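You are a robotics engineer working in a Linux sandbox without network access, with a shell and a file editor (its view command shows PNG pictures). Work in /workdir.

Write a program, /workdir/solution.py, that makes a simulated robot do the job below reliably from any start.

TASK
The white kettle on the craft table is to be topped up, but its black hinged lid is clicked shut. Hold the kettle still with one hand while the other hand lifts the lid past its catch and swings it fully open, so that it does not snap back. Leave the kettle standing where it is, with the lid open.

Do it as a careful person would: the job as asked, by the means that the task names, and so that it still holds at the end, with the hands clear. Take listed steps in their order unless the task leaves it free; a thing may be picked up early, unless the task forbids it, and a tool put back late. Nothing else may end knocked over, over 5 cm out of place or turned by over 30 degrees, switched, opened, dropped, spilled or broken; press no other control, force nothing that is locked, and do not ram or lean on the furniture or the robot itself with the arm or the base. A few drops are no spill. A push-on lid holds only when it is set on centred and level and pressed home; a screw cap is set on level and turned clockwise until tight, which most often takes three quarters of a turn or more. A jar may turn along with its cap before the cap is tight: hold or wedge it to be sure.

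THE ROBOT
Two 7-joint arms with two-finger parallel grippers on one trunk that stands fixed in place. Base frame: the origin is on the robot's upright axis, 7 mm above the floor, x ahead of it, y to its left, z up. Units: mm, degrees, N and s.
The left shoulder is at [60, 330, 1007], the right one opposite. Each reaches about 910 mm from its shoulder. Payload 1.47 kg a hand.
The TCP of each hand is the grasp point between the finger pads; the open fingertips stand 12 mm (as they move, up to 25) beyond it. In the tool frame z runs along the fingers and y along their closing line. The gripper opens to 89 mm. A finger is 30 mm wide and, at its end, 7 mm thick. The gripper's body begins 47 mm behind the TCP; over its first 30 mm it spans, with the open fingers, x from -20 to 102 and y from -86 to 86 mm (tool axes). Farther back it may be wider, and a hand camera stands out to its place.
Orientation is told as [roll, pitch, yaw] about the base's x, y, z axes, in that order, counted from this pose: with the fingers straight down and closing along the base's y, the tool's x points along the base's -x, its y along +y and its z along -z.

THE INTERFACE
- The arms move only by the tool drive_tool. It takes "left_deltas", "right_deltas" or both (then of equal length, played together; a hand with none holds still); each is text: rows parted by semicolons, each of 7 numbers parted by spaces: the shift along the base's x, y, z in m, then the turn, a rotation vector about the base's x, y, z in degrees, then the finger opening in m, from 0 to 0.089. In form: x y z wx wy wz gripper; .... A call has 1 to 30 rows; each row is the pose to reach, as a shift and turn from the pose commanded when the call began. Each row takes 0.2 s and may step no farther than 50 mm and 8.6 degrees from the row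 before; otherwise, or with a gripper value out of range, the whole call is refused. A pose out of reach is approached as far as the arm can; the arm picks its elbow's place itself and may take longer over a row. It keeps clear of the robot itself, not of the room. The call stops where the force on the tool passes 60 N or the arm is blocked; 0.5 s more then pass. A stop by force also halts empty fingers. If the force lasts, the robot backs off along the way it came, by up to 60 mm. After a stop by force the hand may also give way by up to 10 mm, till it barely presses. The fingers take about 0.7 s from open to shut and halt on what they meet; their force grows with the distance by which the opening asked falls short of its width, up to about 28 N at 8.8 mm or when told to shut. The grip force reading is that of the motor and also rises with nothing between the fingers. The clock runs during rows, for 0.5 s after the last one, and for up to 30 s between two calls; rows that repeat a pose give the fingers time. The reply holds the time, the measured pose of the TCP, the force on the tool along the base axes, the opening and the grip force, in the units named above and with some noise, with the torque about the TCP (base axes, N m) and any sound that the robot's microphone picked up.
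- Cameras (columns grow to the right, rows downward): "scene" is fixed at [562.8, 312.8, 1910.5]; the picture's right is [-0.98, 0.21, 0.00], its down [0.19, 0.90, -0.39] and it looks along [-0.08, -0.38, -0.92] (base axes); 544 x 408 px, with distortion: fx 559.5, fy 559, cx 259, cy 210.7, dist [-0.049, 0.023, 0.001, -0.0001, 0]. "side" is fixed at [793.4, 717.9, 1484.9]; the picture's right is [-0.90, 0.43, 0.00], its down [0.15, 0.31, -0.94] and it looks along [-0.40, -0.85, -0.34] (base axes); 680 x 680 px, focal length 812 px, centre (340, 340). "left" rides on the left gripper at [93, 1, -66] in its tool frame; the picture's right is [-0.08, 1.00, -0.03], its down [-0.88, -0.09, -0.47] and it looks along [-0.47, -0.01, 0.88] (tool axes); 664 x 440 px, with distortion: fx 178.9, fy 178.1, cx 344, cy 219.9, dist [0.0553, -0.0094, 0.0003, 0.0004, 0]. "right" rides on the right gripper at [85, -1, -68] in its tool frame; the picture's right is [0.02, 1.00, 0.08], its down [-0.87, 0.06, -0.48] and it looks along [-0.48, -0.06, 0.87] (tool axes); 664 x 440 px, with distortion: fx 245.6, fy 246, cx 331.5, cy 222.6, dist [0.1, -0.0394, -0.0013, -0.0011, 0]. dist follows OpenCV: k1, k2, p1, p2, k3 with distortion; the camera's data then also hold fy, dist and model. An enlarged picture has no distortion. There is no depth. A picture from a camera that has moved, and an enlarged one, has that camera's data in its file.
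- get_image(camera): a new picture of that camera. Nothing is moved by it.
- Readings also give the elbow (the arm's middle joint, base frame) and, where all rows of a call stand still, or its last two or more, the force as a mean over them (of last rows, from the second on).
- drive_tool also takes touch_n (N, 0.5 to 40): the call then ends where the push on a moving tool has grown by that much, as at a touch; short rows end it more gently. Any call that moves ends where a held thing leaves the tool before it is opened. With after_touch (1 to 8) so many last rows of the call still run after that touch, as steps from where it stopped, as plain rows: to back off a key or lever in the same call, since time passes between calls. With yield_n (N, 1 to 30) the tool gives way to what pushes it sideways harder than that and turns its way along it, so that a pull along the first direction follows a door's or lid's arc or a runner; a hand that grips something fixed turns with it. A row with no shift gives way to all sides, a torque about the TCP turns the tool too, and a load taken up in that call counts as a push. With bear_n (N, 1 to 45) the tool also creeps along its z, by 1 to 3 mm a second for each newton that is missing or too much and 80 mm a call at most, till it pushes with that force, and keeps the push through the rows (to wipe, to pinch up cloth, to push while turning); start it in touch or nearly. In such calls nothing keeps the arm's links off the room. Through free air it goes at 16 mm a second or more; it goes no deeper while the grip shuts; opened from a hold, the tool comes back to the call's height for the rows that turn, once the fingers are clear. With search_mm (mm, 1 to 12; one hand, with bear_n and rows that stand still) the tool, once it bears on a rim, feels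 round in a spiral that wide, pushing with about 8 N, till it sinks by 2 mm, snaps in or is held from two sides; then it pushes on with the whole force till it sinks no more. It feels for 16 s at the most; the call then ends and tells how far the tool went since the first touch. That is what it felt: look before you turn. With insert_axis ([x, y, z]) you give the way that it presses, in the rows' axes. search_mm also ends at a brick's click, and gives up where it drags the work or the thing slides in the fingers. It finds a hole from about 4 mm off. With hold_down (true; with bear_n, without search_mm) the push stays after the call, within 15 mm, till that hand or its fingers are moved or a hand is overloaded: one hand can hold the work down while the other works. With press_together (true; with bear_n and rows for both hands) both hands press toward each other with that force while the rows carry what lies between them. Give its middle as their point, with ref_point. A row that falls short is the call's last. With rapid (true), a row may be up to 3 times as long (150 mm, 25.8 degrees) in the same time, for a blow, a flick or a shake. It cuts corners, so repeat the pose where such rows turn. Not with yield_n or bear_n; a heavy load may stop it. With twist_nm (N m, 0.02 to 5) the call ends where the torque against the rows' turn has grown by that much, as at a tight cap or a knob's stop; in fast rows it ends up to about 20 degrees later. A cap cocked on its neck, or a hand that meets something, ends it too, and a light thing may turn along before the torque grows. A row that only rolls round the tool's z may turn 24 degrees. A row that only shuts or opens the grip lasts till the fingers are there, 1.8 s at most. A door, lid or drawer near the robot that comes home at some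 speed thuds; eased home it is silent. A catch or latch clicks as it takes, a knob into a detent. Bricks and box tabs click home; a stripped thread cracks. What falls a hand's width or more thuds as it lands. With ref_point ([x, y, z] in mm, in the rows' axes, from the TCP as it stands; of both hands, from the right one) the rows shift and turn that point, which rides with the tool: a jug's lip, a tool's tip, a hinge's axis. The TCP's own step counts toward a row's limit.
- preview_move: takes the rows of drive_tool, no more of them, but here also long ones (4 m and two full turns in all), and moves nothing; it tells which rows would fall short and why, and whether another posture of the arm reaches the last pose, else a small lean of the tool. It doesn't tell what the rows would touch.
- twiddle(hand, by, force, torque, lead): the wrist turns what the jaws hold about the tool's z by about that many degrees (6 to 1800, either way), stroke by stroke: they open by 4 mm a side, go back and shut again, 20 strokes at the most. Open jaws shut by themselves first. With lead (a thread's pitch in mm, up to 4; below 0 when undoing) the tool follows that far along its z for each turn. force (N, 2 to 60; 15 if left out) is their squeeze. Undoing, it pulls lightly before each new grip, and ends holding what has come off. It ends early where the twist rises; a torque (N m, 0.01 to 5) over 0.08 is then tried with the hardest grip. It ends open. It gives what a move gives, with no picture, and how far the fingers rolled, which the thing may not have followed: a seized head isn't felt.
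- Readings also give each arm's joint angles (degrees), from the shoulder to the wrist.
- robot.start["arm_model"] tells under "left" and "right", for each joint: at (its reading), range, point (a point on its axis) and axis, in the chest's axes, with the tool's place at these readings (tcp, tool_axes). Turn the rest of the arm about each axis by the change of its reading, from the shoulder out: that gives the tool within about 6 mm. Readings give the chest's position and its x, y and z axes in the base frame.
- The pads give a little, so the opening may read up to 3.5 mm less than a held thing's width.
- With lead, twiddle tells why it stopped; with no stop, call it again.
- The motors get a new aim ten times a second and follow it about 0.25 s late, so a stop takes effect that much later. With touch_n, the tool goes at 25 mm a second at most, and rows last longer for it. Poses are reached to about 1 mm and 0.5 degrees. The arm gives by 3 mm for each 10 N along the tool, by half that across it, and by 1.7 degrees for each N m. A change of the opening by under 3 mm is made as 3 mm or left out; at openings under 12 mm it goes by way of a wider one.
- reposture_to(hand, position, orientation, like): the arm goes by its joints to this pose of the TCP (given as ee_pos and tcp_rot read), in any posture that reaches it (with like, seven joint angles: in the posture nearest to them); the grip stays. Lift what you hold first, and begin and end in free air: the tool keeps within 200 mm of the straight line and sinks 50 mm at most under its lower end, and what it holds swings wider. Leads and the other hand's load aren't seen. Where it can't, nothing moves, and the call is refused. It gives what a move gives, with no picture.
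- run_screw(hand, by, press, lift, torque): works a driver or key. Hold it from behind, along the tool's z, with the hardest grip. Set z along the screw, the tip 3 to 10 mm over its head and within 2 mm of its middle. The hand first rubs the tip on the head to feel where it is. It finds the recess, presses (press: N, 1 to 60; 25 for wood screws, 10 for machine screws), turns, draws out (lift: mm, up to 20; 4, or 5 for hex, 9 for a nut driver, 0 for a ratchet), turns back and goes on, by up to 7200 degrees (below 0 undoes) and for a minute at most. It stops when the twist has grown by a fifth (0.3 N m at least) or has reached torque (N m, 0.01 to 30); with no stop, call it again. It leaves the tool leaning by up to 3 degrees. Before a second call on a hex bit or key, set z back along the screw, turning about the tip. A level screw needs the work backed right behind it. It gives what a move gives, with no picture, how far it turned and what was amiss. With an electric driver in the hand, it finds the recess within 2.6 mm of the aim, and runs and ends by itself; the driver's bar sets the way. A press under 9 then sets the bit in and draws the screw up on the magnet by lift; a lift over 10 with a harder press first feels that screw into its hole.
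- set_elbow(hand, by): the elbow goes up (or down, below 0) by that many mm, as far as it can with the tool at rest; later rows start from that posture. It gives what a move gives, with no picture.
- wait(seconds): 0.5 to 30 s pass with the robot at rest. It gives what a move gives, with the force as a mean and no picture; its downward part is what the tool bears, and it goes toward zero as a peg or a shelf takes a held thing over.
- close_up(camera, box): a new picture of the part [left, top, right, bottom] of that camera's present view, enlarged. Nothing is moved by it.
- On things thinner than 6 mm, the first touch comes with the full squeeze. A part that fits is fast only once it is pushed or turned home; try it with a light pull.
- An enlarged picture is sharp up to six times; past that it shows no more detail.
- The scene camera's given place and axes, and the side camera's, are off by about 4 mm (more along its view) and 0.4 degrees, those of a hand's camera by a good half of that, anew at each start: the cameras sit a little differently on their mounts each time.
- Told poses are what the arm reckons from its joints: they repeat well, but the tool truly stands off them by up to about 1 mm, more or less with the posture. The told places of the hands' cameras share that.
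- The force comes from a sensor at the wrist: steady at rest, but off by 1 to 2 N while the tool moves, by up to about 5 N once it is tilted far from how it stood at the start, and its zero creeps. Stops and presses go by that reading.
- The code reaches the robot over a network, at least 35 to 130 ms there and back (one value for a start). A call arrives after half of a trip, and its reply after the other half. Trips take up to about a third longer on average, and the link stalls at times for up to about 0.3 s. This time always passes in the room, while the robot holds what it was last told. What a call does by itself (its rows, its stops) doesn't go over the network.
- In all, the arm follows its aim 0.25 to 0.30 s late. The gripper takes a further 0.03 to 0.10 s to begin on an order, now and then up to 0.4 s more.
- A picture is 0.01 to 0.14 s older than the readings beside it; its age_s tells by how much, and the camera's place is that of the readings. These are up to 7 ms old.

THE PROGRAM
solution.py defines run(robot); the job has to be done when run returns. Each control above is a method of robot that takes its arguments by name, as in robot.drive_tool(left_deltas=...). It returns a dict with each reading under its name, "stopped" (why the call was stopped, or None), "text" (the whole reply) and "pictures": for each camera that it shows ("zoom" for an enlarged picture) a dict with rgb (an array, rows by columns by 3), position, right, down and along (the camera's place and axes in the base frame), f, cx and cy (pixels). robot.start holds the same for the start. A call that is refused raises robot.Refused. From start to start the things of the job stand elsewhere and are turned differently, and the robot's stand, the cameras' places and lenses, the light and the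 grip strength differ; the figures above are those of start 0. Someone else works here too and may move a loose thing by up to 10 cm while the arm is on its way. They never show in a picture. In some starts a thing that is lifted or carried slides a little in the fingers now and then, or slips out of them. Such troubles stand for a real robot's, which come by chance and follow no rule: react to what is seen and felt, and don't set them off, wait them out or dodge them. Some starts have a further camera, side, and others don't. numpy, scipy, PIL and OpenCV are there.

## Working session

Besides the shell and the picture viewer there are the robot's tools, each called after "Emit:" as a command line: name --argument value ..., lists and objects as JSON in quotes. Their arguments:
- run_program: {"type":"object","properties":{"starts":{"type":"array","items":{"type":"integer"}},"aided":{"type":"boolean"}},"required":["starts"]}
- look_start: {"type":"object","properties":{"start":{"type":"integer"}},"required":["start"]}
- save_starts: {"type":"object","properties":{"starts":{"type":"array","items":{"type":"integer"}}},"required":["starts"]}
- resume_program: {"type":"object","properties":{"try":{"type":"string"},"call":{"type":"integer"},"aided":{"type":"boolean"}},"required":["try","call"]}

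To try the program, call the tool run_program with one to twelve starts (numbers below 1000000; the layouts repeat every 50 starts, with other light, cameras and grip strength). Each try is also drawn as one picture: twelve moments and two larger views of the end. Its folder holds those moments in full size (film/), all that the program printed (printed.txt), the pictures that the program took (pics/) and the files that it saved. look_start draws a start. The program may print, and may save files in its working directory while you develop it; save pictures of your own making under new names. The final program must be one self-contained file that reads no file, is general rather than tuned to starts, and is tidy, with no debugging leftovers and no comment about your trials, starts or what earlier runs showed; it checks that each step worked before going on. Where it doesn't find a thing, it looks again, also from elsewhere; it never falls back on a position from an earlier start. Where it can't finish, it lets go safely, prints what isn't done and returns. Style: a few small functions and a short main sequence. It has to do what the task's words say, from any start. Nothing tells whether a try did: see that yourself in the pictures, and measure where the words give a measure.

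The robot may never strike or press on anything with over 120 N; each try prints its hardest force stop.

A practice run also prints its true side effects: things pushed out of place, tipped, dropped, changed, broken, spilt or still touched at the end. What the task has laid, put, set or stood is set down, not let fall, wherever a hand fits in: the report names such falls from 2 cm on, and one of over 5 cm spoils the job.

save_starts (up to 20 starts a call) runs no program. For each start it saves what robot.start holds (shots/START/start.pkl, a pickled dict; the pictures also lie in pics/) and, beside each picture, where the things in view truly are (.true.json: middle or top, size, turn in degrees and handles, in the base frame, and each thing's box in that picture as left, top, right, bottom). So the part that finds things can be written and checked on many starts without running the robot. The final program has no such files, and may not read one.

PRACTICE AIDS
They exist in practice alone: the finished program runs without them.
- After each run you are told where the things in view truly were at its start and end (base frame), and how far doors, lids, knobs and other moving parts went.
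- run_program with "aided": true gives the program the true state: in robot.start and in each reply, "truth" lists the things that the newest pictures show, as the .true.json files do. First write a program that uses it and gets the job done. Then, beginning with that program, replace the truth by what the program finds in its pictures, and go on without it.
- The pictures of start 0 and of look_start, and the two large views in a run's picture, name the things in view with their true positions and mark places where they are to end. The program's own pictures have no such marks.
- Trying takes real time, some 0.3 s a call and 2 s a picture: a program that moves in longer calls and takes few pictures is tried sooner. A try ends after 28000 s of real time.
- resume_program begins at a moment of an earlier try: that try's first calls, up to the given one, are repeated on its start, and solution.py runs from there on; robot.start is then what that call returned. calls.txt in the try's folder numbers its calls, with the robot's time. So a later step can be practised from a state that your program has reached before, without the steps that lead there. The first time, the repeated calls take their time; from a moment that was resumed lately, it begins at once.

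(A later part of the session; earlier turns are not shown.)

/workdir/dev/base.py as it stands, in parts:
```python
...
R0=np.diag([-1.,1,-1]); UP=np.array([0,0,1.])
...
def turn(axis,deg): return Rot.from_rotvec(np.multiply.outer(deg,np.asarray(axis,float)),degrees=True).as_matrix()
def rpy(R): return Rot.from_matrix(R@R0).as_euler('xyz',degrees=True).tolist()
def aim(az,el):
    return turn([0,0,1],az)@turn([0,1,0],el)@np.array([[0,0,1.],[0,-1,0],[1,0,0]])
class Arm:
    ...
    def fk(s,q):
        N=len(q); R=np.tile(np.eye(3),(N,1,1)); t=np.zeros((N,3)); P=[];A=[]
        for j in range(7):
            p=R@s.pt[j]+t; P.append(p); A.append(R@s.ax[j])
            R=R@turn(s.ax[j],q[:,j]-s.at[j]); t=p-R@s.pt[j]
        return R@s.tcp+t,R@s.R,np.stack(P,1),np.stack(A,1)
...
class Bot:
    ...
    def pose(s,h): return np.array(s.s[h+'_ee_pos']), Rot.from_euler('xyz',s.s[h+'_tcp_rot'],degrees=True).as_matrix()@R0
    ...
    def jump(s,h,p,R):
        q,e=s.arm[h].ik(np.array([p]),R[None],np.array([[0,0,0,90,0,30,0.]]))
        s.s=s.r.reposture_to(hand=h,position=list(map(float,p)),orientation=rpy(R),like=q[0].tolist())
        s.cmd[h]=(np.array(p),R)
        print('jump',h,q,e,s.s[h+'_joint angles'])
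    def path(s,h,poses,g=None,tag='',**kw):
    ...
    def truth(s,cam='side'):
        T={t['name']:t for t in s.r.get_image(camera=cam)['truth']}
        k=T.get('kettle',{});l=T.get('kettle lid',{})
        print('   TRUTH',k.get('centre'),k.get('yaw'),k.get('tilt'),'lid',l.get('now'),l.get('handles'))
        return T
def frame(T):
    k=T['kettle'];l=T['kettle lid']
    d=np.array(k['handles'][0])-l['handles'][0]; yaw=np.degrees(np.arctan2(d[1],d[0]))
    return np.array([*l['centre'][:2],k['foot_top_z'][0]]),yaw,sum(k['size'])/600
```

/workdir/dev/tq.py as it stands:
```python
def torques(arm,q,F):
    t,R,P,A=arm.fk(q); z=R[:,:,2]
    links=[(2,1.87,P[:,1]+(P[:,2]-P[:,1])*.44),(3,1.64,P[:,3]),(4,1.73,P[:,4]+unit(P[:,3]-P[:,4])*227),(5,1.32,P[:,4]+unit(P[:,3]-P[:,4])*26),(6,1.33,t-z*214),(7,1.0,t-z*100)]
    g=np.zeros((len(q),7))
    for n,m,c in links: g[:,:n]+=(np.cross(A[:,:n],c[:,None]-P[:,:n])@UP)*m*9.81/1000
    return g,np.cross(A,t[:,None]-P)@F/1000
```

```bash
cd /workdir && cat dev/e4.py && echo ------- && cat dev/e8.py && cat summ.py
```

```text
def project(p,X):
    d=np.asarray(X,float)-p['position']; z=d@p['along']; x=d@p['right']/z; y=d@p['down']/z
    if 'dist' in p:
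        k1,k2,p1,p2,k3=p['dist']; r=x*x+y*y; g=1+r*(k1+r*(k2+r*k3))
        x,y=x*g+2*p1*x*y+p2*(r+2*x*x),y*g+p1*(r+2*y*y)+2*p2*x*y
    return np.stack([p['cx']+p['f']*x,p['cy']+p.get('fy',p['f'])*y],-1)
def shoot(b,cam,pts):
    p=dict(b.r.start['pictures'][cam])
    if cam in b.arm:
        s=b.s; b.s=b.r.start; p0,Q0=b.pose(cam); b.s=s; p1,Q1=b.pose(cam); D=Q1@Q0.T
        p['position']=p1+D@(p['position']-p0)
        for k in('right','down','along'): p[k]=D@p[k]
    uv=project(p,pts); H,W=p['rgb'].shape[:2]
    box=np.r_[uv.min(0),uv.max(0)].clip(0,[W,H,W,H]).astype(int).tolist()
    r=b.r.close_up(camera=cam,box=box)
    return dict(r['pictures']['zoom'],cam=cam,truth={t['name']:t for t in r['truth']},state={k:v for k,v in b.s.items() if k not in('pictures','truth','text')})
def run(robot):
    b=Bot(robot); T={t['name']:t for t in robot.start['truth']}
    o,yaw,s=frame(T); K=turn(UP,yaw); rng=np.random.default_rng(int(abs(o[0]*o[1])))
    pts=o+s*np.array([[u,v,w] for u,v in((-100,0),(160,0),(0,100),(0,-100),(-70,70),(-70,-70),(70,70),(80,-130)) for w in(0,240)])@K.T
    out=[shoot(b,'scene',pts),shoot(b,'side',pts)]
    for rep in range(2):
      for h,sg in(('left',-1),('right',1)):
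        a=b.arm[h]; d=o-a.pt[0]; az0=np.degrees(np.arctan2(d[1],d[0]))
        C=[(az0+sg*da,el) for da in range(-10,61,10) for el in (10,20,30,40,50)]
        R=np.array([aim(*c) for c in C]); dist=(350,290)[rep]
        P=np.array([o+UP*150*s-dist*aim(c[0],c[1]+22)[:,2]-r@[88,0,-67] for c,r in zip(C,R)])
        q,e=a.ik(P,R,np.tile([0,0,0,90,0,30,0.],(len(C),1)))
        cost=e+np.maximum(0,q[:,3]-150)+np.array([abs(c[0]-sg*(40,65)[rep])*.2+abs(c[1]-(25,10)[rep])*.3 for c in C])
        for i in np.argsort(cost)[:5]:
            try:
                b.s=robot.reposture_to(hand=h,position=P[i].tolist(),orientation=rpy(R[i]),like=q[i].tolist()); print(h,np.array(C[i]),q[i],b.s['t']); break
            except robot.Refused as x: print('refused',h,C[i],q[i],x)
      out+=[shoot(b,h,pts) for h in b.arm]
    pickle.dump(out,open('z.pkl','wb'))
-------
def both(b,tg,n=3):
    kw={}
    for h,(P,R) in tg.items():
        p0,Q0=b.cmd[h]
        row=[*((P-p0)/1000),*Rot.from_matrix(R@Q0.T).as_rotvec(degrees=True),b.g[h]/1000]
        kw[h+'_deltas']=';'.join([' '.join(f'{x:.5f}' for x in row)]*n); b.cmd[h]=(P,R)
    b.s=b.r.drive_tool(**kw)
def run(robot):
    b=Bot(robot); T={t['name']:t for t in robot.start['truth']}
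    b.note=lambda t:None
    o,yaw,s=frame(T); K=turn(UP,yaw)
    H=np.array(T['kettle']['handles'][0])+[0,0,0]; N=np.array(T['kettle lid']['handles'][0]); V=np.array(T['kettle lid']['pivot'])
    Rh=turn(K[:,1],-3.3)@aim(yaw-115,20); Rn=aim(yaw-65,30)
    b.jump('left',H-Rh[:,2]*130+[0,0,60],Rh); b.jump('right',N-Rn[:,2]*120+[0,0,30],Rn)
    T=b.truth()
    H=np.array(T['kettle']['handles'][0])+K@[1.5,0,-25]; N=np.array(T['kettle lid']['handles'][0]); V=np.array(T['kettle lid']['pivot'])
    b.path('left',[(H-Rh[:,2]*100,Rh),(H-Rh[:,2]*5,Rh)],60,'at handle'); H=H-Rh[:,2]*5
    b.path('left',[b.cmd['left']],0,'shut')
    P=N-Rn[:,2]*12+UP*5
    b.path('right',[(P,Rn)],50,'at knob')
    b.path('right',[(P,Rn)],0,'shut')
    def rep(show=True):
        r=b.s; F=-np.array(r['right_contact_force']); M=-np.array(r['right_ft_torque']); G=-np.array(r['left_contact_force'])@K
        tau=(np.cross(b.pose('right')[0]-V,F)/1000+M)@K[:,1]
        extra=[l for l in r['text'].split('\n') if not l.startswith(('t:','left_','right_','chest','left joints','right joints'))]
        if show or extra: print(((b.cmd['right'][0]-P)@K)[::2],((b.pose('right')[0]-P)@K)[::2],f'tau {tau:.2f}',(F@K)[::2],'H',((b.cmd['left'][0]-H)@K)[::2],((b.pose('left')[0]-H)@K)[::2],G[::2],f"{-np.array(r['left_ft_torque'])@K[:,1]:.2f}",r['left_width'],r['right_width'],*extra)
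        return F@K,tau,G

    def more():
        q=np.array([b.s['right_joint angles']]); g,f=torques(b.arm['right'],q,-np.array(b.s['right_contact_force']))
        print('     rot',Rot.from_matrix(b.pose('right')[1]@Rn.T).as_rotvec(degrees=True)@K,'F',-np.array(b.s['right_contact_force'])@K,q[0],(g+f)[0])
    def go(a,h,roll,tw):
        both(b,{'right':(P+K@a,turn(K[:,1],tw)@Rn),'left':(H+K@h,turn(K[:,1],roll)@Rh)}); rep(); more()
    print('twist')
    for by in (-60,-100):
        b.s=robot.set_elbow(hand='right',by=by); print('elbow',b.s['right_elbow']); rep(); more()
        for k in (.3,.6,1,1.2,0): go(np.array([-6,0,24])*k,np.array([6,0,-14])*k,-2.5-4*k,0)
    b.truth()
import pickle,json,glob,numpy as np,os
from PIL import Image
ids=sorted(int(x) for x in os.listdir('shots'))
for i in ids:
    s=pickle.load(open(f'shots/{i}/start.pkl','rb'))
    T={}
    for f in glob.glob(f'shots/{i}/pics/*.true.json'):
        for t in json.load(open(f))['things']: T[t['name']]=t
    k=T['kettle'];l=T['kettle lid']
    print(i,list(T)[2:],len(s['pictures']),k['centre'],k['size'],k['yaw'],k['foot_top_z'],k['handles'],'|',l['centre'],l['handles'],l['pivot'],l['now'],l['shut_open'])
for i in ids:
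    s=pickle.load(open(f'shots/{i}/start.pkl','rb'))
    p=s['pictures']
    print(i,s['left_ee_pos'],s['right_ee_pos'],s['left_tcp_rot'],s['chest position'],p['scene']['position'],p['scene']['along'],p['scene']['f'],p['left']['f'],p['right']['f'])
for c in ['scene','left','side']:
    ims=[Image.open(f'shots/{i}/pics/000_{c}.png') for i in ids[:20] if os.path.exists(f'shots/{i}/pics/000_{c}.png')]
    w,h=ims[0].size; sc=400/w; w=400;h=int(h*sc)
    M=Image.new('RGB',(w*5,h*4))
    for j,im in enumerate(ims): M.paste(im.resize((w,h),Image.LANCZOS),((j%5)*w,(j//5)*h))
    M.save(f'm_{c}.png')
```

```bash
cd /workdir && cat > dev/lay.py <<'E'
import pickle,json,glob,numpy as np,os
def load(i):
    s=pickle.load(open(f'/workdir/shots/{i}/start.pkl','rb'))
    T={}
    for f in glob.glob(f'/workdir/shots/{i}/pics/*.true.json'):
        for t in json.load(open(f))['things']: T[t['name']]=t
    return s,T
def tframe(T):
    k=T['kettle'];l=T['kettle lid']
    d=np.array(k['handles'][0])-l['pivot']; 
    d=np.array(k['handles'][0])-l['handles'][0]; yaw=np.degrees(np.arctan2(d[1],d[0]))
    s=sum(k['size'])/600
    u=np.array([np.cos(np.radians(yaw)),np.sin(np.radians(yaw)),0])
    o=np.array([*l['pivot'][:2],k['foot_top_z'][0]])-64.7*s*u
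    return o,yaw,s
if __name__=='__main__':
  for i in range(30):
    s,T=load(i); o,yaw,sc=tframe(T)
    print(i,o.round(),round(yaw),round(sc,3),list(T)[2:],list(s['pictures']))
E
python dev/lay.py; python - <<'E'
import pickle
s=pickle.load(open('/workdir/shots/0/start.pkl','rb'))
print(s['arm_model'])
E
```

```text
0 [586. 117. 896.] 6 1.0 [] ['scene', 'right', 'left', 'side']
1 [594. 260. 919.] 101 1.007 [] ['scene', 'right', 'left', 'side']
2 [ 744. -166.  904.] -86 0.995 [] ['scene', 'right', 'left', 'side']
3 [ 703. -146.  827.] -39 0.908 [] ['scene', 'right', 'left', 'side']
4 [ 731. -116.  843.] -88 0.922 [] ['scene', 'right', 'left', 'side']
5 [606. 101. 816.] 79 0.892 [] ['scene', 'right', 'left', 'side']
6 [ 634. -104.  802.] -127 0.877 ['kettle switch'] ['scene', 'right', 'left', 'side']
7 [ 704. -184.  919.] 138 1.023 [] ['scene', 'right', 'left', 'side']
8 [ 644. -185.  828.] -109 0.91 [] ['scene', 'right', 'left', 'side']
9 [ 733. -167.  836.] -91 0.917 [] ['scene', 'right', 'left', 'side']
10 [ 651. -158.  807.] -33 0.89 [] ['scene', 'right', 'left', 'side']
11 [ 671. -175.  831.] 177 0.917 ['kettle switch'] ['scene', 'right', 'left', 'side']
12 [616. 235. 829.] 43 0.92 [] ['scene', 'right', 'left', 'side']
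13 [ 689. -135.  816.] 155 0.903 ['kettle switch'] ['scene', 'right', 'left', 'side']
14 [665.  -7. 804.] 121 0.885 [] ['scene', 'right', 'left', 'side']
15 [668. 245. 920.] -177 1.013 [] ['scene', 'right', 'left', 'side']
16 [602. -89. 833.] -34 0.91 [] ['scene', 'right', 'left', 'side']
17 [583. -48. 797.] 94 0.875 [] ['scene', 'right', 'left', 'side']
18 [588. -11. 813.] 70 0.908 [] ['scene', 'right', 'left', 'side']
19 [ 657. -198.  911.] -22 1.012 [] ['scene', 'right', 'left', 'side']
20 [643.  23. 905.] -17 1.012 [] ['scene', 'right', 'left', 'side']
21 [678.  76. 820.] -156 0.9 [] ['scene', 'right', 'left', 'side']
22 [677. 213. 800.] 108 0.895 [] ['scene', 'right', 'left', 'side']
23 [ 713. -234.  828.] -173 0.913 [] ['scene', 'right', 'left', 'side']
24 [621. -91. 907.] -69 0.997 [] ['scene', 'right', 'left', 'side']
25 [665.  79. 894.] -111 0.982 [] ['scene', 'right', 'left', 'side']
26 [667. 103. 834.] -104 0.925 ['kettle switch'] ['scene', 'right', 'left', 'side']
27 [630. 160. 822.] -25 0.918 [] ['scene', 'right', 'left', 'side']
28 [701.  20. 839.] 167 0.922 [] ['scene', 'right', 'left', 'side']
29 [639. -81. 876.] 90 0.977 [] ['scene', 'right', 'left', 'side']
{'left': {'at': [73.77, -27.25, -27.71, 79.88, -14.84, 123.7, -139.66], 'range': [[-175.0, 175.0], [-116.0, 118.0], [-175.0, 175.0], [-3.0, 181.0], [-175.0, 175.0], [-95.0, 178.0], [-175.0, 175.0]], 'point': [[60.0, 330.0, 0.0], [60.0, 330.0, 0.0], [22.5, 458.8, 260.5], [57.5, 425.9, 281.8], [255.7, 283.5, 534.2], [255.7, 283.5, 534.2], [313.6, 234.2, 437.3]], 'axis': [[0.0, 0.0, -1.0], [0.9601, 0.2795, 0.0], [0.128, -0.4396, -0.889], [0.7344, 0.6444, -0.2129], [-0.6337, 0.5387, -0.5552], [0.6477, 0.7619, 0.0002], [-0.0005, 0.0002, 1.0]], 'slides': [False, False, False, False, False, False, False], 'tcp':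 [313.7, 234.2, 287.5], 'tool_axes': [[-1.0, 0.0004, -0.0005], [0.0004, 1.0, -0.0002], [0.0005, -0.0002, -1.0]]}, 'right': {'at': [38.82, -9.23, 3.88, 69.59, 0.72, 119.59, -136.97], 'range': [[-175.0, 175.0], [-116.0, 118.0], [-175.0, 175.0], [-3.0, 181.0], [-175.0, 175.0], [-95.0, 178.0], [-175.0, 175.0]], 'point': [[60.0, -330.0, 0.0], [60.0, -330.0, 0.0], [23.4, -359.5, 289.2], [61.4, -324.3, 297.6], [250.5, -146.6, 534.2], [250.5, -146.6, 534.2], [306.1, -94.7, 437.3]], 'axis': [[0.0, 0.0, 1.0], [-0.6269, 0.7791, 0.0], [-0.125, -0.1006, 0.987], [-0.6775, 0.7354, -0.0109], [0.6357, 0.593, 0.4942], [-0.6822, 0.7312, 0.0001], [0.0002, 0.0004, -1.0]], 'slides': [False, False, False, False, False, False, False], 'tcp': [306.1, -94.7, 287.5], 'tool_axes': [[-1.0, 0.0003, -0.0002], [0.0003, 1.0, 0.0004], [0.0002, 0.0004, -1.0]]}}
```

View /workdir/m_scene.png

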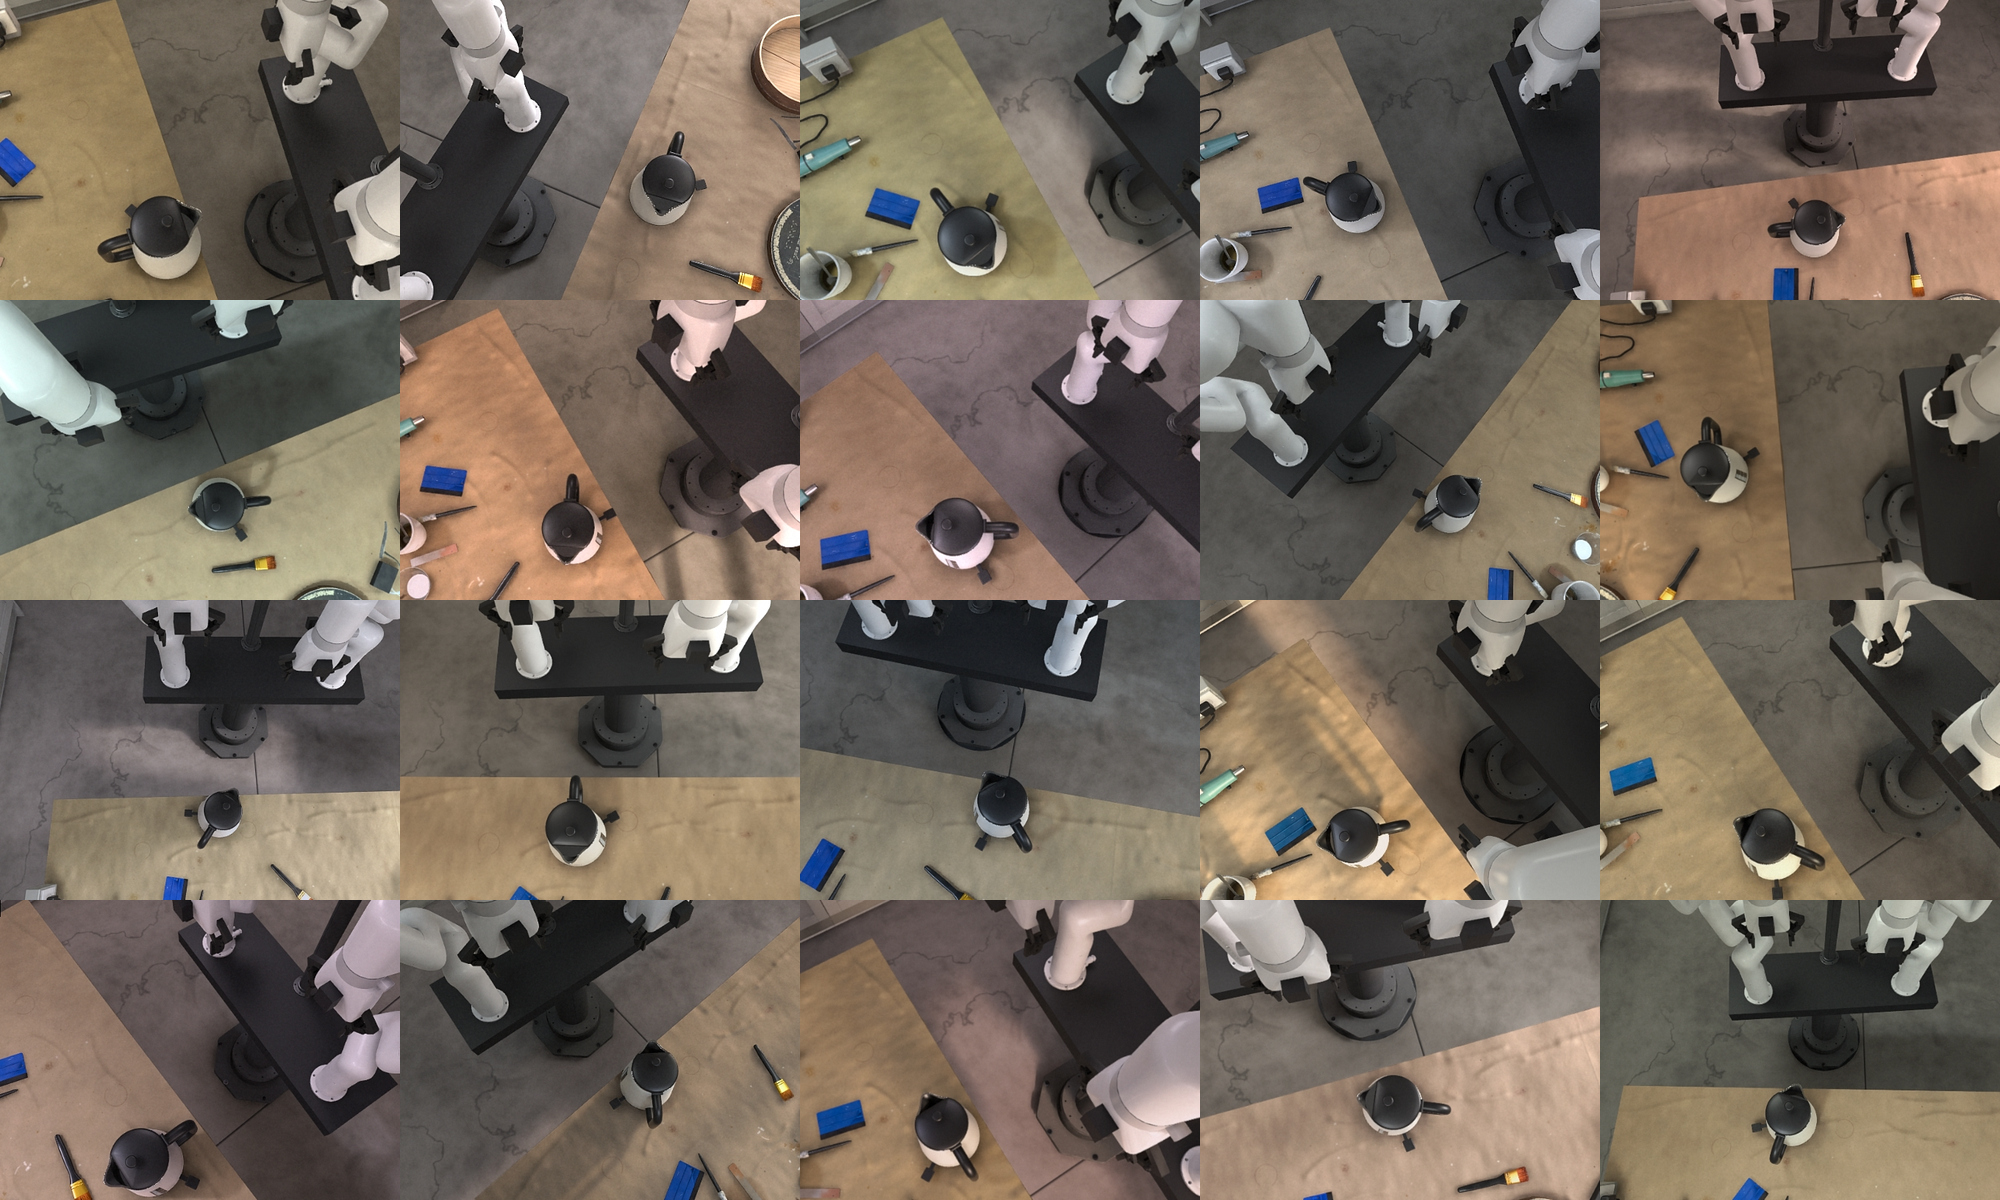

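```bash
cd /workdir && cat > dev/e10.py <<'E'
def run(robot):
    b=Bot(robot); T={t['name']:t for t in robot.start['truth']}
    b.note=lambda t:None
    o,yaw,s=frame(T); K=turn(UP,yaw); o=o-K[:,0]*3.6*s
    h='left'; R=aim(yaw,0)
    at=lambda u,v,w:o+K@np.array([u*s-24,v,w*s])
    b.jump(h,at(-160,0,230),R)
    for u,w in((-78,195),(-71,195),(-65,195),(-66,180),(-68,165)):
        out=[]
        for sg in(1,-1):
            b.path(h,[(at(-100,0,w),R),(at(u,0,w),R)],70)
            b.path(h,[(at(u,sg*34,w)+K[:,0]*0,R)],70,touch_n=2)
            p=(b.pose(h)[0]-o)@K; out.append((round((35-abs(p[1]))/s,1),bool(b.s['stopped']),(-np.array(b.s[h+'_contact_force'])@K).round(1).tolist()))
            b.path(h,[(at(u,0,w),R)],70)
        print('tip u',round(u-5.6/s,1),'top w',round(w+15/s),out)
    b.truth()
    b.path(h,[(at(-100,0,195),R),(at(-64,0,195),R)],70)
    for g in(50,44,38,32,26,0):
        b.path(h,[b.cmd[h]]*3,g)
        print(g,b.s[h+'_width'],b.s[h+'_grasp_force'],-np.array(b.s[h+'_contact_force'])@K,(b.pose(h)[0]-b.cmd[h][0])@K)
    b.truth()
    robot.get_image(camera=h)
E
cat dev/base.py dev/tq.py dev/e10.py > solution.py
```

```text
(no output)
```

Emit:
run_program --starts '[10]' --aided true

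```text
start 10: the program ran to its end; ended at 62 s after 41 calls; force stops 0; side effects: kettle is still touched; picture: runs/016_start10/film.png
truly, at the start (base frame, mm): kettle middle [675.0, -174.0, 899.0], turned -33.0 degrees; kettle lid middle [653.0, -159.0, 993.0], turned to -0.0 degrees (shut 0.0, open 82.0)
truly, at the end (base frame, mm): kettle middle [692.0, -181.0, 899.0], turned -31.0 degrees; kettle lid middle [670.0, -166.0, 993.0], turned to -0.0 degrees (shut 0.0, open 82.0); kettle switch middle [664.0, -269.0, 828.0], turned to 0.0 degrees (shut 0.0, open 14.0); wide flat glue brush middle [873.0, 77.0, 813.0], turned 45.0 degrees; dark blue felt squeegee middle [908.0, -303.0, 809.0], turned -97.0 degrees; round paint brush middle [964.0, -230.0, 814.0], turned -14.0 degrees
truly, parts that move: kettle lid turns from 0 (shut) to 82 (open) degrees: -0 at the start, -0 to -0 on the way, -0 at the end; kettle switch turns from 0 (shut) to 14 (open) degrees: -0 at the start, -0 to -0 on the way, 0 at the end
solution.py:79: UserWarning: Gimbal lock detected. Setting third angle to zero since it is not possible to uniquely determine all angles.
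  b.jump(h,at(-160,0,230),R)
jump left [[ 11.4  36.9  43.3 133.   14.6 -78.6 -28.1]] [0.] [-69.2, -87.4, 90.6, 138.9, 0.1, -60.9, 87.5]
tip u -84.3 top w 212 [(np.float64(1.2), False, [2.3, -4.6, -0.9]), (np.float64(0.7), False, [2.4, -4.8, -0.9])]
tip u -77.3 top w 212 [(np.float64(7.1), True, [2.2, -4.5, -0.9]), (np.float64(13.8), True, [2.5, -4.7, -0.7])]
tip u -71.3 top w 212 [(np.float64(14.4), True, [2.2, -4.3, -0.8]), (np.float64(13.9), True, [2.4, -4.5, -0.7])]
tip u -72.3 top w 197 [(np.float64(0.1), False, [2.3, -4.8, -0.4]), (np.float64(1.5), False, [2.5, -4.7, -0.7])]
tip u -74.3 top w 182 [(np.float64(1.2), False, [2.5, -4.6, -0.8]), (np.float64(1.1), False, [2.4, -4.5, -0.8])]
   TRUTH [678.0, -177.0, 899.0] -32.0 0 lid -0.0 [[642.0, -155.0, 1015.0]]
50 50.0 0.1 [ 2.4 -4.5 -0.8] [-0.5  0.4  0.2]
44 44.0 0.0 [ 2.5 -4.5 -0.6] [-0.5  0.4  0.2]
38 38.0 0.8 [ 2.8 -3.4 -1. ] [-0.6  0.   0.2]
32 32.4 0.4 [ 3.2 -3.9 -1.1] [-0.   0.5  0.4]
26 28.8 4.9 [ 3.1 -2.9 -0.9] [-0.3  0.1  0.2]
0 0.0 17.2 [ 3.7 -4.5 -1.4] [0. 0. 0.]
   TRUTH [692.0, -181.0, 899.0] -31.0 0 lid -0.0 [[657.0, -159.0, 1015.0]]
```

```bash
cd /workdir && ls runs/016_start10/film runs/014_start29/film | head -40; python - <<'E'
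from PIL import Image
import glob
a=sorted(glob.glob('runs/016_start10/film/*'));b=sorted(glob.glob('runs/014_start29/film/*'))
ims=[Image.open(f) for f in (a[-1],a[-2],b[-1],b[-2])]
print([i.size for i in ims])
w,h=ims[0].size
M=Image.new('RGB',(2*w,2*h))
for j,i in enumerate(ims): M.paste(i,((j%2)*w,(j//2)*h))
M.thumbnail((1600,1600));M.save('t.png')
E
```

```text
runs/014_start29/film:
00_0s.png
01_7s.png
02_7s.png
03_14s.png
04_14s.png
05_20s.png
06_20s.png
07_25s.png
08_25s.png
09_30s.png
10_30s.png
11_32s.png

runs/016_start10/film:
00_0s.png
01_5s.png
02_11s.png
03_17s.png
04_23s.png
05_28s.png
06_34s.png
07_40s.png
08_45s.png
09_51s.png
10_61s.png
11_62s.png
[(640, 400), (640, 400), (640, 400), (640, 400)]
```

View /workdir/t.png

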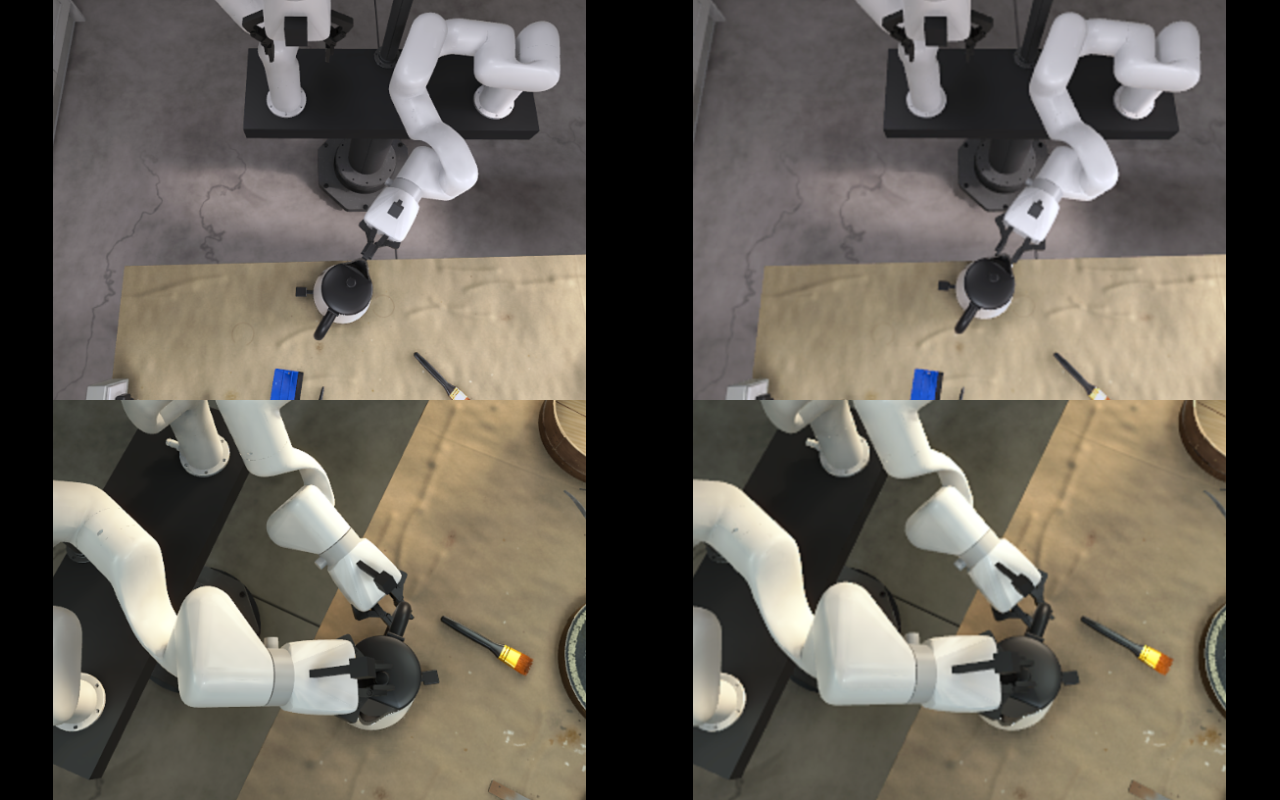

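```bash
cd /workdir && python - <<'E' 2>&1 | grep -v Warn
exec(open('dev/base.py').read())
import sys; sys.path.insert(0,'dev')
from lay import *
s,T=load(10); a=Arm(s,'left')
np.set_printoptions(precision=2)
print(a.fk(np.array([[-69.2, -87.4, 90.6, 138.9, 0.1, -60.9, 87.5]]))[:2])
R=aim(-33,0); print(R, rpy(R), Rot.from_euler('xyz',rpy(R),degrees=True).as_matrix()@R0)
for i in range(0,30,1):
    s,T=load(i); o=[]
    for h in('left','right'):
        Q=Rot.from_euler('xyz',s[h+'_tcp_rot'],degrees=True).as_matrix()@R0; p=s['pictures'][h]
        o+=[((np.array(p['position'])-s[h+'_ee_pos'])@Q).round(),np.array(p['along'])@Q]
    if i%5==0:print(i,*o)
E
ls runs/016_start10/pics
```

```text
(array([[ 509.91,  -67.18, 1011.02]]), array([[[ 0.  , -0.54,  0.84],
        [ 0.  , -0.84, -0.54],
        [ 1.  ,  0.  ,  0.  ]]]))
[[ 0.   -0.54  0.84]
 [ 0.   -0.84 -0.54]
 [ 1.    0.    0.  ]] [-147.0, 90.0, 0.0] [[-0.   -0.54  0.84]
 [ 0.   -0.84 -0.54]
 [ 1.   -0.    0.  ]]
0 [ 93.   2. -66.] [-0.47 -0.01  0.88] [ 84.   0. -68.] [-0.49 -0.06  0.87]
5 [ 83.  -2. -66.] [-0.58  0.04  0.81] [ 93.  -3. -69.] [-0.54  0.02  0.84]
10 [ 86.  -2. -67.] [-0.48 -0.03  0.88] [ 88.  -1. -64.] [-0.58 -0.07  0.81]
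15 [ 88.   3. -65.] [-0.56  0.07  0.83] [ 91.   2. -67.] [-0.45 -0.04  0.89]
20 [ 86.   7. -66.] [-0.54 -0.02  0.84] [ 88.   1. -67.] [-0.45  0.03  0.89]
25 [ 88.   4. -68.] [-0.54  0.01  0.84] [ 83.  -1. -69.] [-0.55 -0.07  0.83]
000_left.json
000_left.png
000_right.json
000_right.png
000_scene.json
000_scene.png
000_side.json
000_side.png
040_side.json
040_side.png
050_side.json
050_side.png
051_left.json
051_left.png
```

```bash
cd /workdir && cat > dev/e11.py <<'E'
def run(robot):
    b=Bot(robot); T={t['name']:t for t in robot.start['truth']}
    b.note=lambda t:None
    h='left'
    for n,(az,el) in enumerate(((0,30),(20,30),(40,30),(0,15),(30,15))):
        o,yaw,s=frame(T); K=turn(UP,yaw); o=o-K[:,0]*3.6*s
        R=aim(yaw+az,el)@turn([0,0,1],-90)
        c=o+K@np.array([-52,0,205])*s-aim(yaw+az,0)[:,2]*(34-abs(az)*.15)*s
        P=c+R[:,2]*(22-25)-UP*(30-el)*.3
        if n==0: b.jump(h,P-R[:,2]*80,R)
        b.path(h,[(P-R[:,2]*60,R)],45); b.path(h,[(P-R[:,2]*30,R)]*3,45)
        F0=np.array(b.s[h+'_contact_force'])
        def rep(t): print(' ',t,b.s[h+'_width'],b.s[h+'_grasp_force'],(F0-b.s[h+'_contact_force'])@K,(b.pose(h)[0]-P)@K,b.s['stopped'] or '','reach' if 'reach' in b.s['text'] else '')
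        print(az,el,b.s[h+'_joint angles'])
        b.path(h,[(P,R)],45,touch_n=3); rep('in')
        b.path(h,[b.cmd[h]]*5,0); rep('shut')
        robot.get_image(camera=h)
        b.path(h,[(P-UP*6,R)]*5,0); rep('down')
        b.path(h,[(P-UP*10,R)]*15,0); rep('down')
        b.path(h,[(P,R)],0); b.path(h,[(P,R)],45); b.path(h,[(P-R[:,2]*60,R)],45)
        T=b.truth()
E
cat dev/base.py dev/tq.py dev/e11.py > solution.py
```

```text
(no output)
```

Emit:
run_program --starts '[10]' --aided true

```text
start 10: the program ran to its end; ended at 86 s after 56 calls; force stops 0; side effects: none; picture: runs/017_start10/film.png
truly, at the start (base frame, mm): kettle middle [675.0, -174.0, 899.0], turned -33.0 degrees; kettle lid middle [653.0, -159.0, 993.0], turned to -0.0 degrees (shut 0.0, open 82.0)
truly, at the end (base frame, mm): kettle middle [695.0, -163.0, 899.0], turned -22.0 degrees; kettle lid middle [671.0, -153.0, 993.0], turned to -0.0 degrees (shut 0.0, open 82.0); kettle switch middle [681.0, -256.0, 828.0], turned to 0.0 degrees (shut 0.0, open 14.0)
truly, parts that move: kettle lid turns from 0 (shut) to 82 (open) degrees: -0 at the start, -0 to -0 on the way, -0 at the end; kettle switch turns from 0 (shut) to 14 (open) degrees: -0 at the start, -0 to -0 on the way, 0 at the end
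jump left [[-70.6 -14.7 110.  132.3  -2.5 -16.6 108. ]] [0.] [-70.2, -14.7, 109.9, 132.3, -1.6, -16.4, 107.1]
0 30 [-95.9, -21.4, 132.4, 123.6, -8.9, -18.2, 114.9]
  in 45.2 0.1 [-0.   0.2 -0.3] [-0.  -0.1  0.1]  
  shut 11.6 21.7 [-0.6 -0.  -5. ] [1.7 0.1 5.3]  
  down 11.6 22.0 [  2.   -0.4 -10.5] [1.7 0.1 5.1]  
  down 11.2 22.1 [  1.9  -0.7 -14.7] [1.7 0.1 5. ]  
   TRUTH [674.0, -173.0, 899.0] -33.0 0 lid -0.0 [[639.0, -150.0, 1015.0]]
20 30 [-68.3, -45.6, 106.8, 116.2, 18.6, 0.3, 123.5]
  in 45.2 0.0 [-0.1  0.1 -0.2] [-0.3  0.6 -0.7]  
  shut 11.6 22.0 [ 1.2 -0.7 -7.2] [0.4 0.1 5.9]  
  down 11.6 21.5 [  2.7  -0.7 -13.7] [ 0.6 -0.3  5.8]  
  down 11.2 21.9 [  3.9  -0.3 -18.5] [ 0.6 -0.2  5.8]  
   TRUTH [674.0, -172.0, 899.0] -31.0 0 lid -0.0 [[639.0, -151.0, 1015.0]]
40 30 [-68.4, -67.8, 96.3, 97.0, 23.6, 32.4, 143.8]
  in 45.2 0.0 [ 1.3  0.8 -0.3] [-0.6 -0.7  0. ]  
  shut 8.4 21.8 [-1.2  1.  -8.7] [ 0.8 -0.4  7.6]  
  down 8.4 22.1 [ -0.3   0.7 -14.1] [ 0.7 -0.4  7.5]  
  down 8.4 22.1 [  1.1   0.3 -18.9] [ 0.6 -0.5  7.4]  
   TRUTH [685.0, -167.0, 899.0] -26.0 0 lid -0.0 [[648.0, -149.0, 1015.0]]
0 15 [-80.2, -45.1, 117.0, 125.3, 9.0, -35.9, 125.3]
  in 44.8 0.0 [-0.   0.1 -0.2] [ 0.3  0.3 -0.4]  
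  shut 6.4 22.0 [-0.8  0.4 -7.9] [1.2 0.4 7. ]  
  down 6.4 22.2 [  2.3  -0.2 -14.5] [1.2 0.4 6.8]  
  down 6.0 21.9 [  3.8  -0.3 -19.7] [1.1 0.5 6.7]  
   TRUTH [686.0, -167.0, 899.0] -26.0 0 lid -0.0 [[648.0, -149.0, 1015.0]]
30 15 [-99.6, -61.8, 147.3, 58.6, 122.7, -52.2, 17.6]
  in 45.2 0.1 [ 1.3  0.3 -0.5] [-0.8 -0.5 -0.3]  
  shut 6.0 21.2 [ 1.2  0.1 -8.6] [1.  0.5 7.7]  
  down 6.0 21.1 [  2.6  -0.9 -15.3] [1.  0.4 7.6]  
  down 5.6 21.5 [  3.1  -1.3 -19.9] [1.  0.4 7.4]  
   TRUTH [695.0, -163.0, 899.0] -22.0 0 lid -0.0 [[657.0, -148.0, 1015.0]]
```

```bash
cd /workdir && python - <<'E'
from PIL import Image
import glob
a=sorted(glob.glob('runs/017_start10/pics/*left.png'))[1:]
ims=[Image.open(f).crop((150,130,550,440)).resize((640,496),Image.LANCZOS) for f in a]
w,h=ims[0].size
M=Image.new('RGB',(3*w,2*h))
for j,i in enumerate(ims): M.paste(i,((j%3)*w,(j//3)*h))
M.save('t.png')
E
cat runs/017_start10/calls.txt | cut -c1-150 | sed -n 20,36p; ls runs/017_start10/pics
```

```text
20 33.7 s drive_tool
21 35.3 s drive_tool
22 36.9 s drive_tool
23 37.0 s get_image
24 38.4 s drive_tool
25 39.8 s drive_tool
26 41.6 s drive_tool
27 43.5 s drive_tool
28 43.6 s get_image
29 45.2 s drive_tool
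30 48.8 s drive_tool
31 49.6 s drive_tool
32 51.2 s drive_tool
33 52.8 s drive_tool
34 52.8 s get_image
35 55.0 s drive_tool
36 56.4 s drive_tool
000_left.json
000_left.png
000_right.json
000_right.png
000_scene.json
000_scene.png
000_side.json
000_side.png
008_left.json
008_left.png
015_side.json
015_side.png
022_left.json
022_left.png
029_side.json
029_side.png
036_left.json
036_left.png
043_side.json
043_side.png
050_left.json
050_left.png
057_side.json
057_side.png
064_left.json
064_left.png
071_side.json
071_side.png
```

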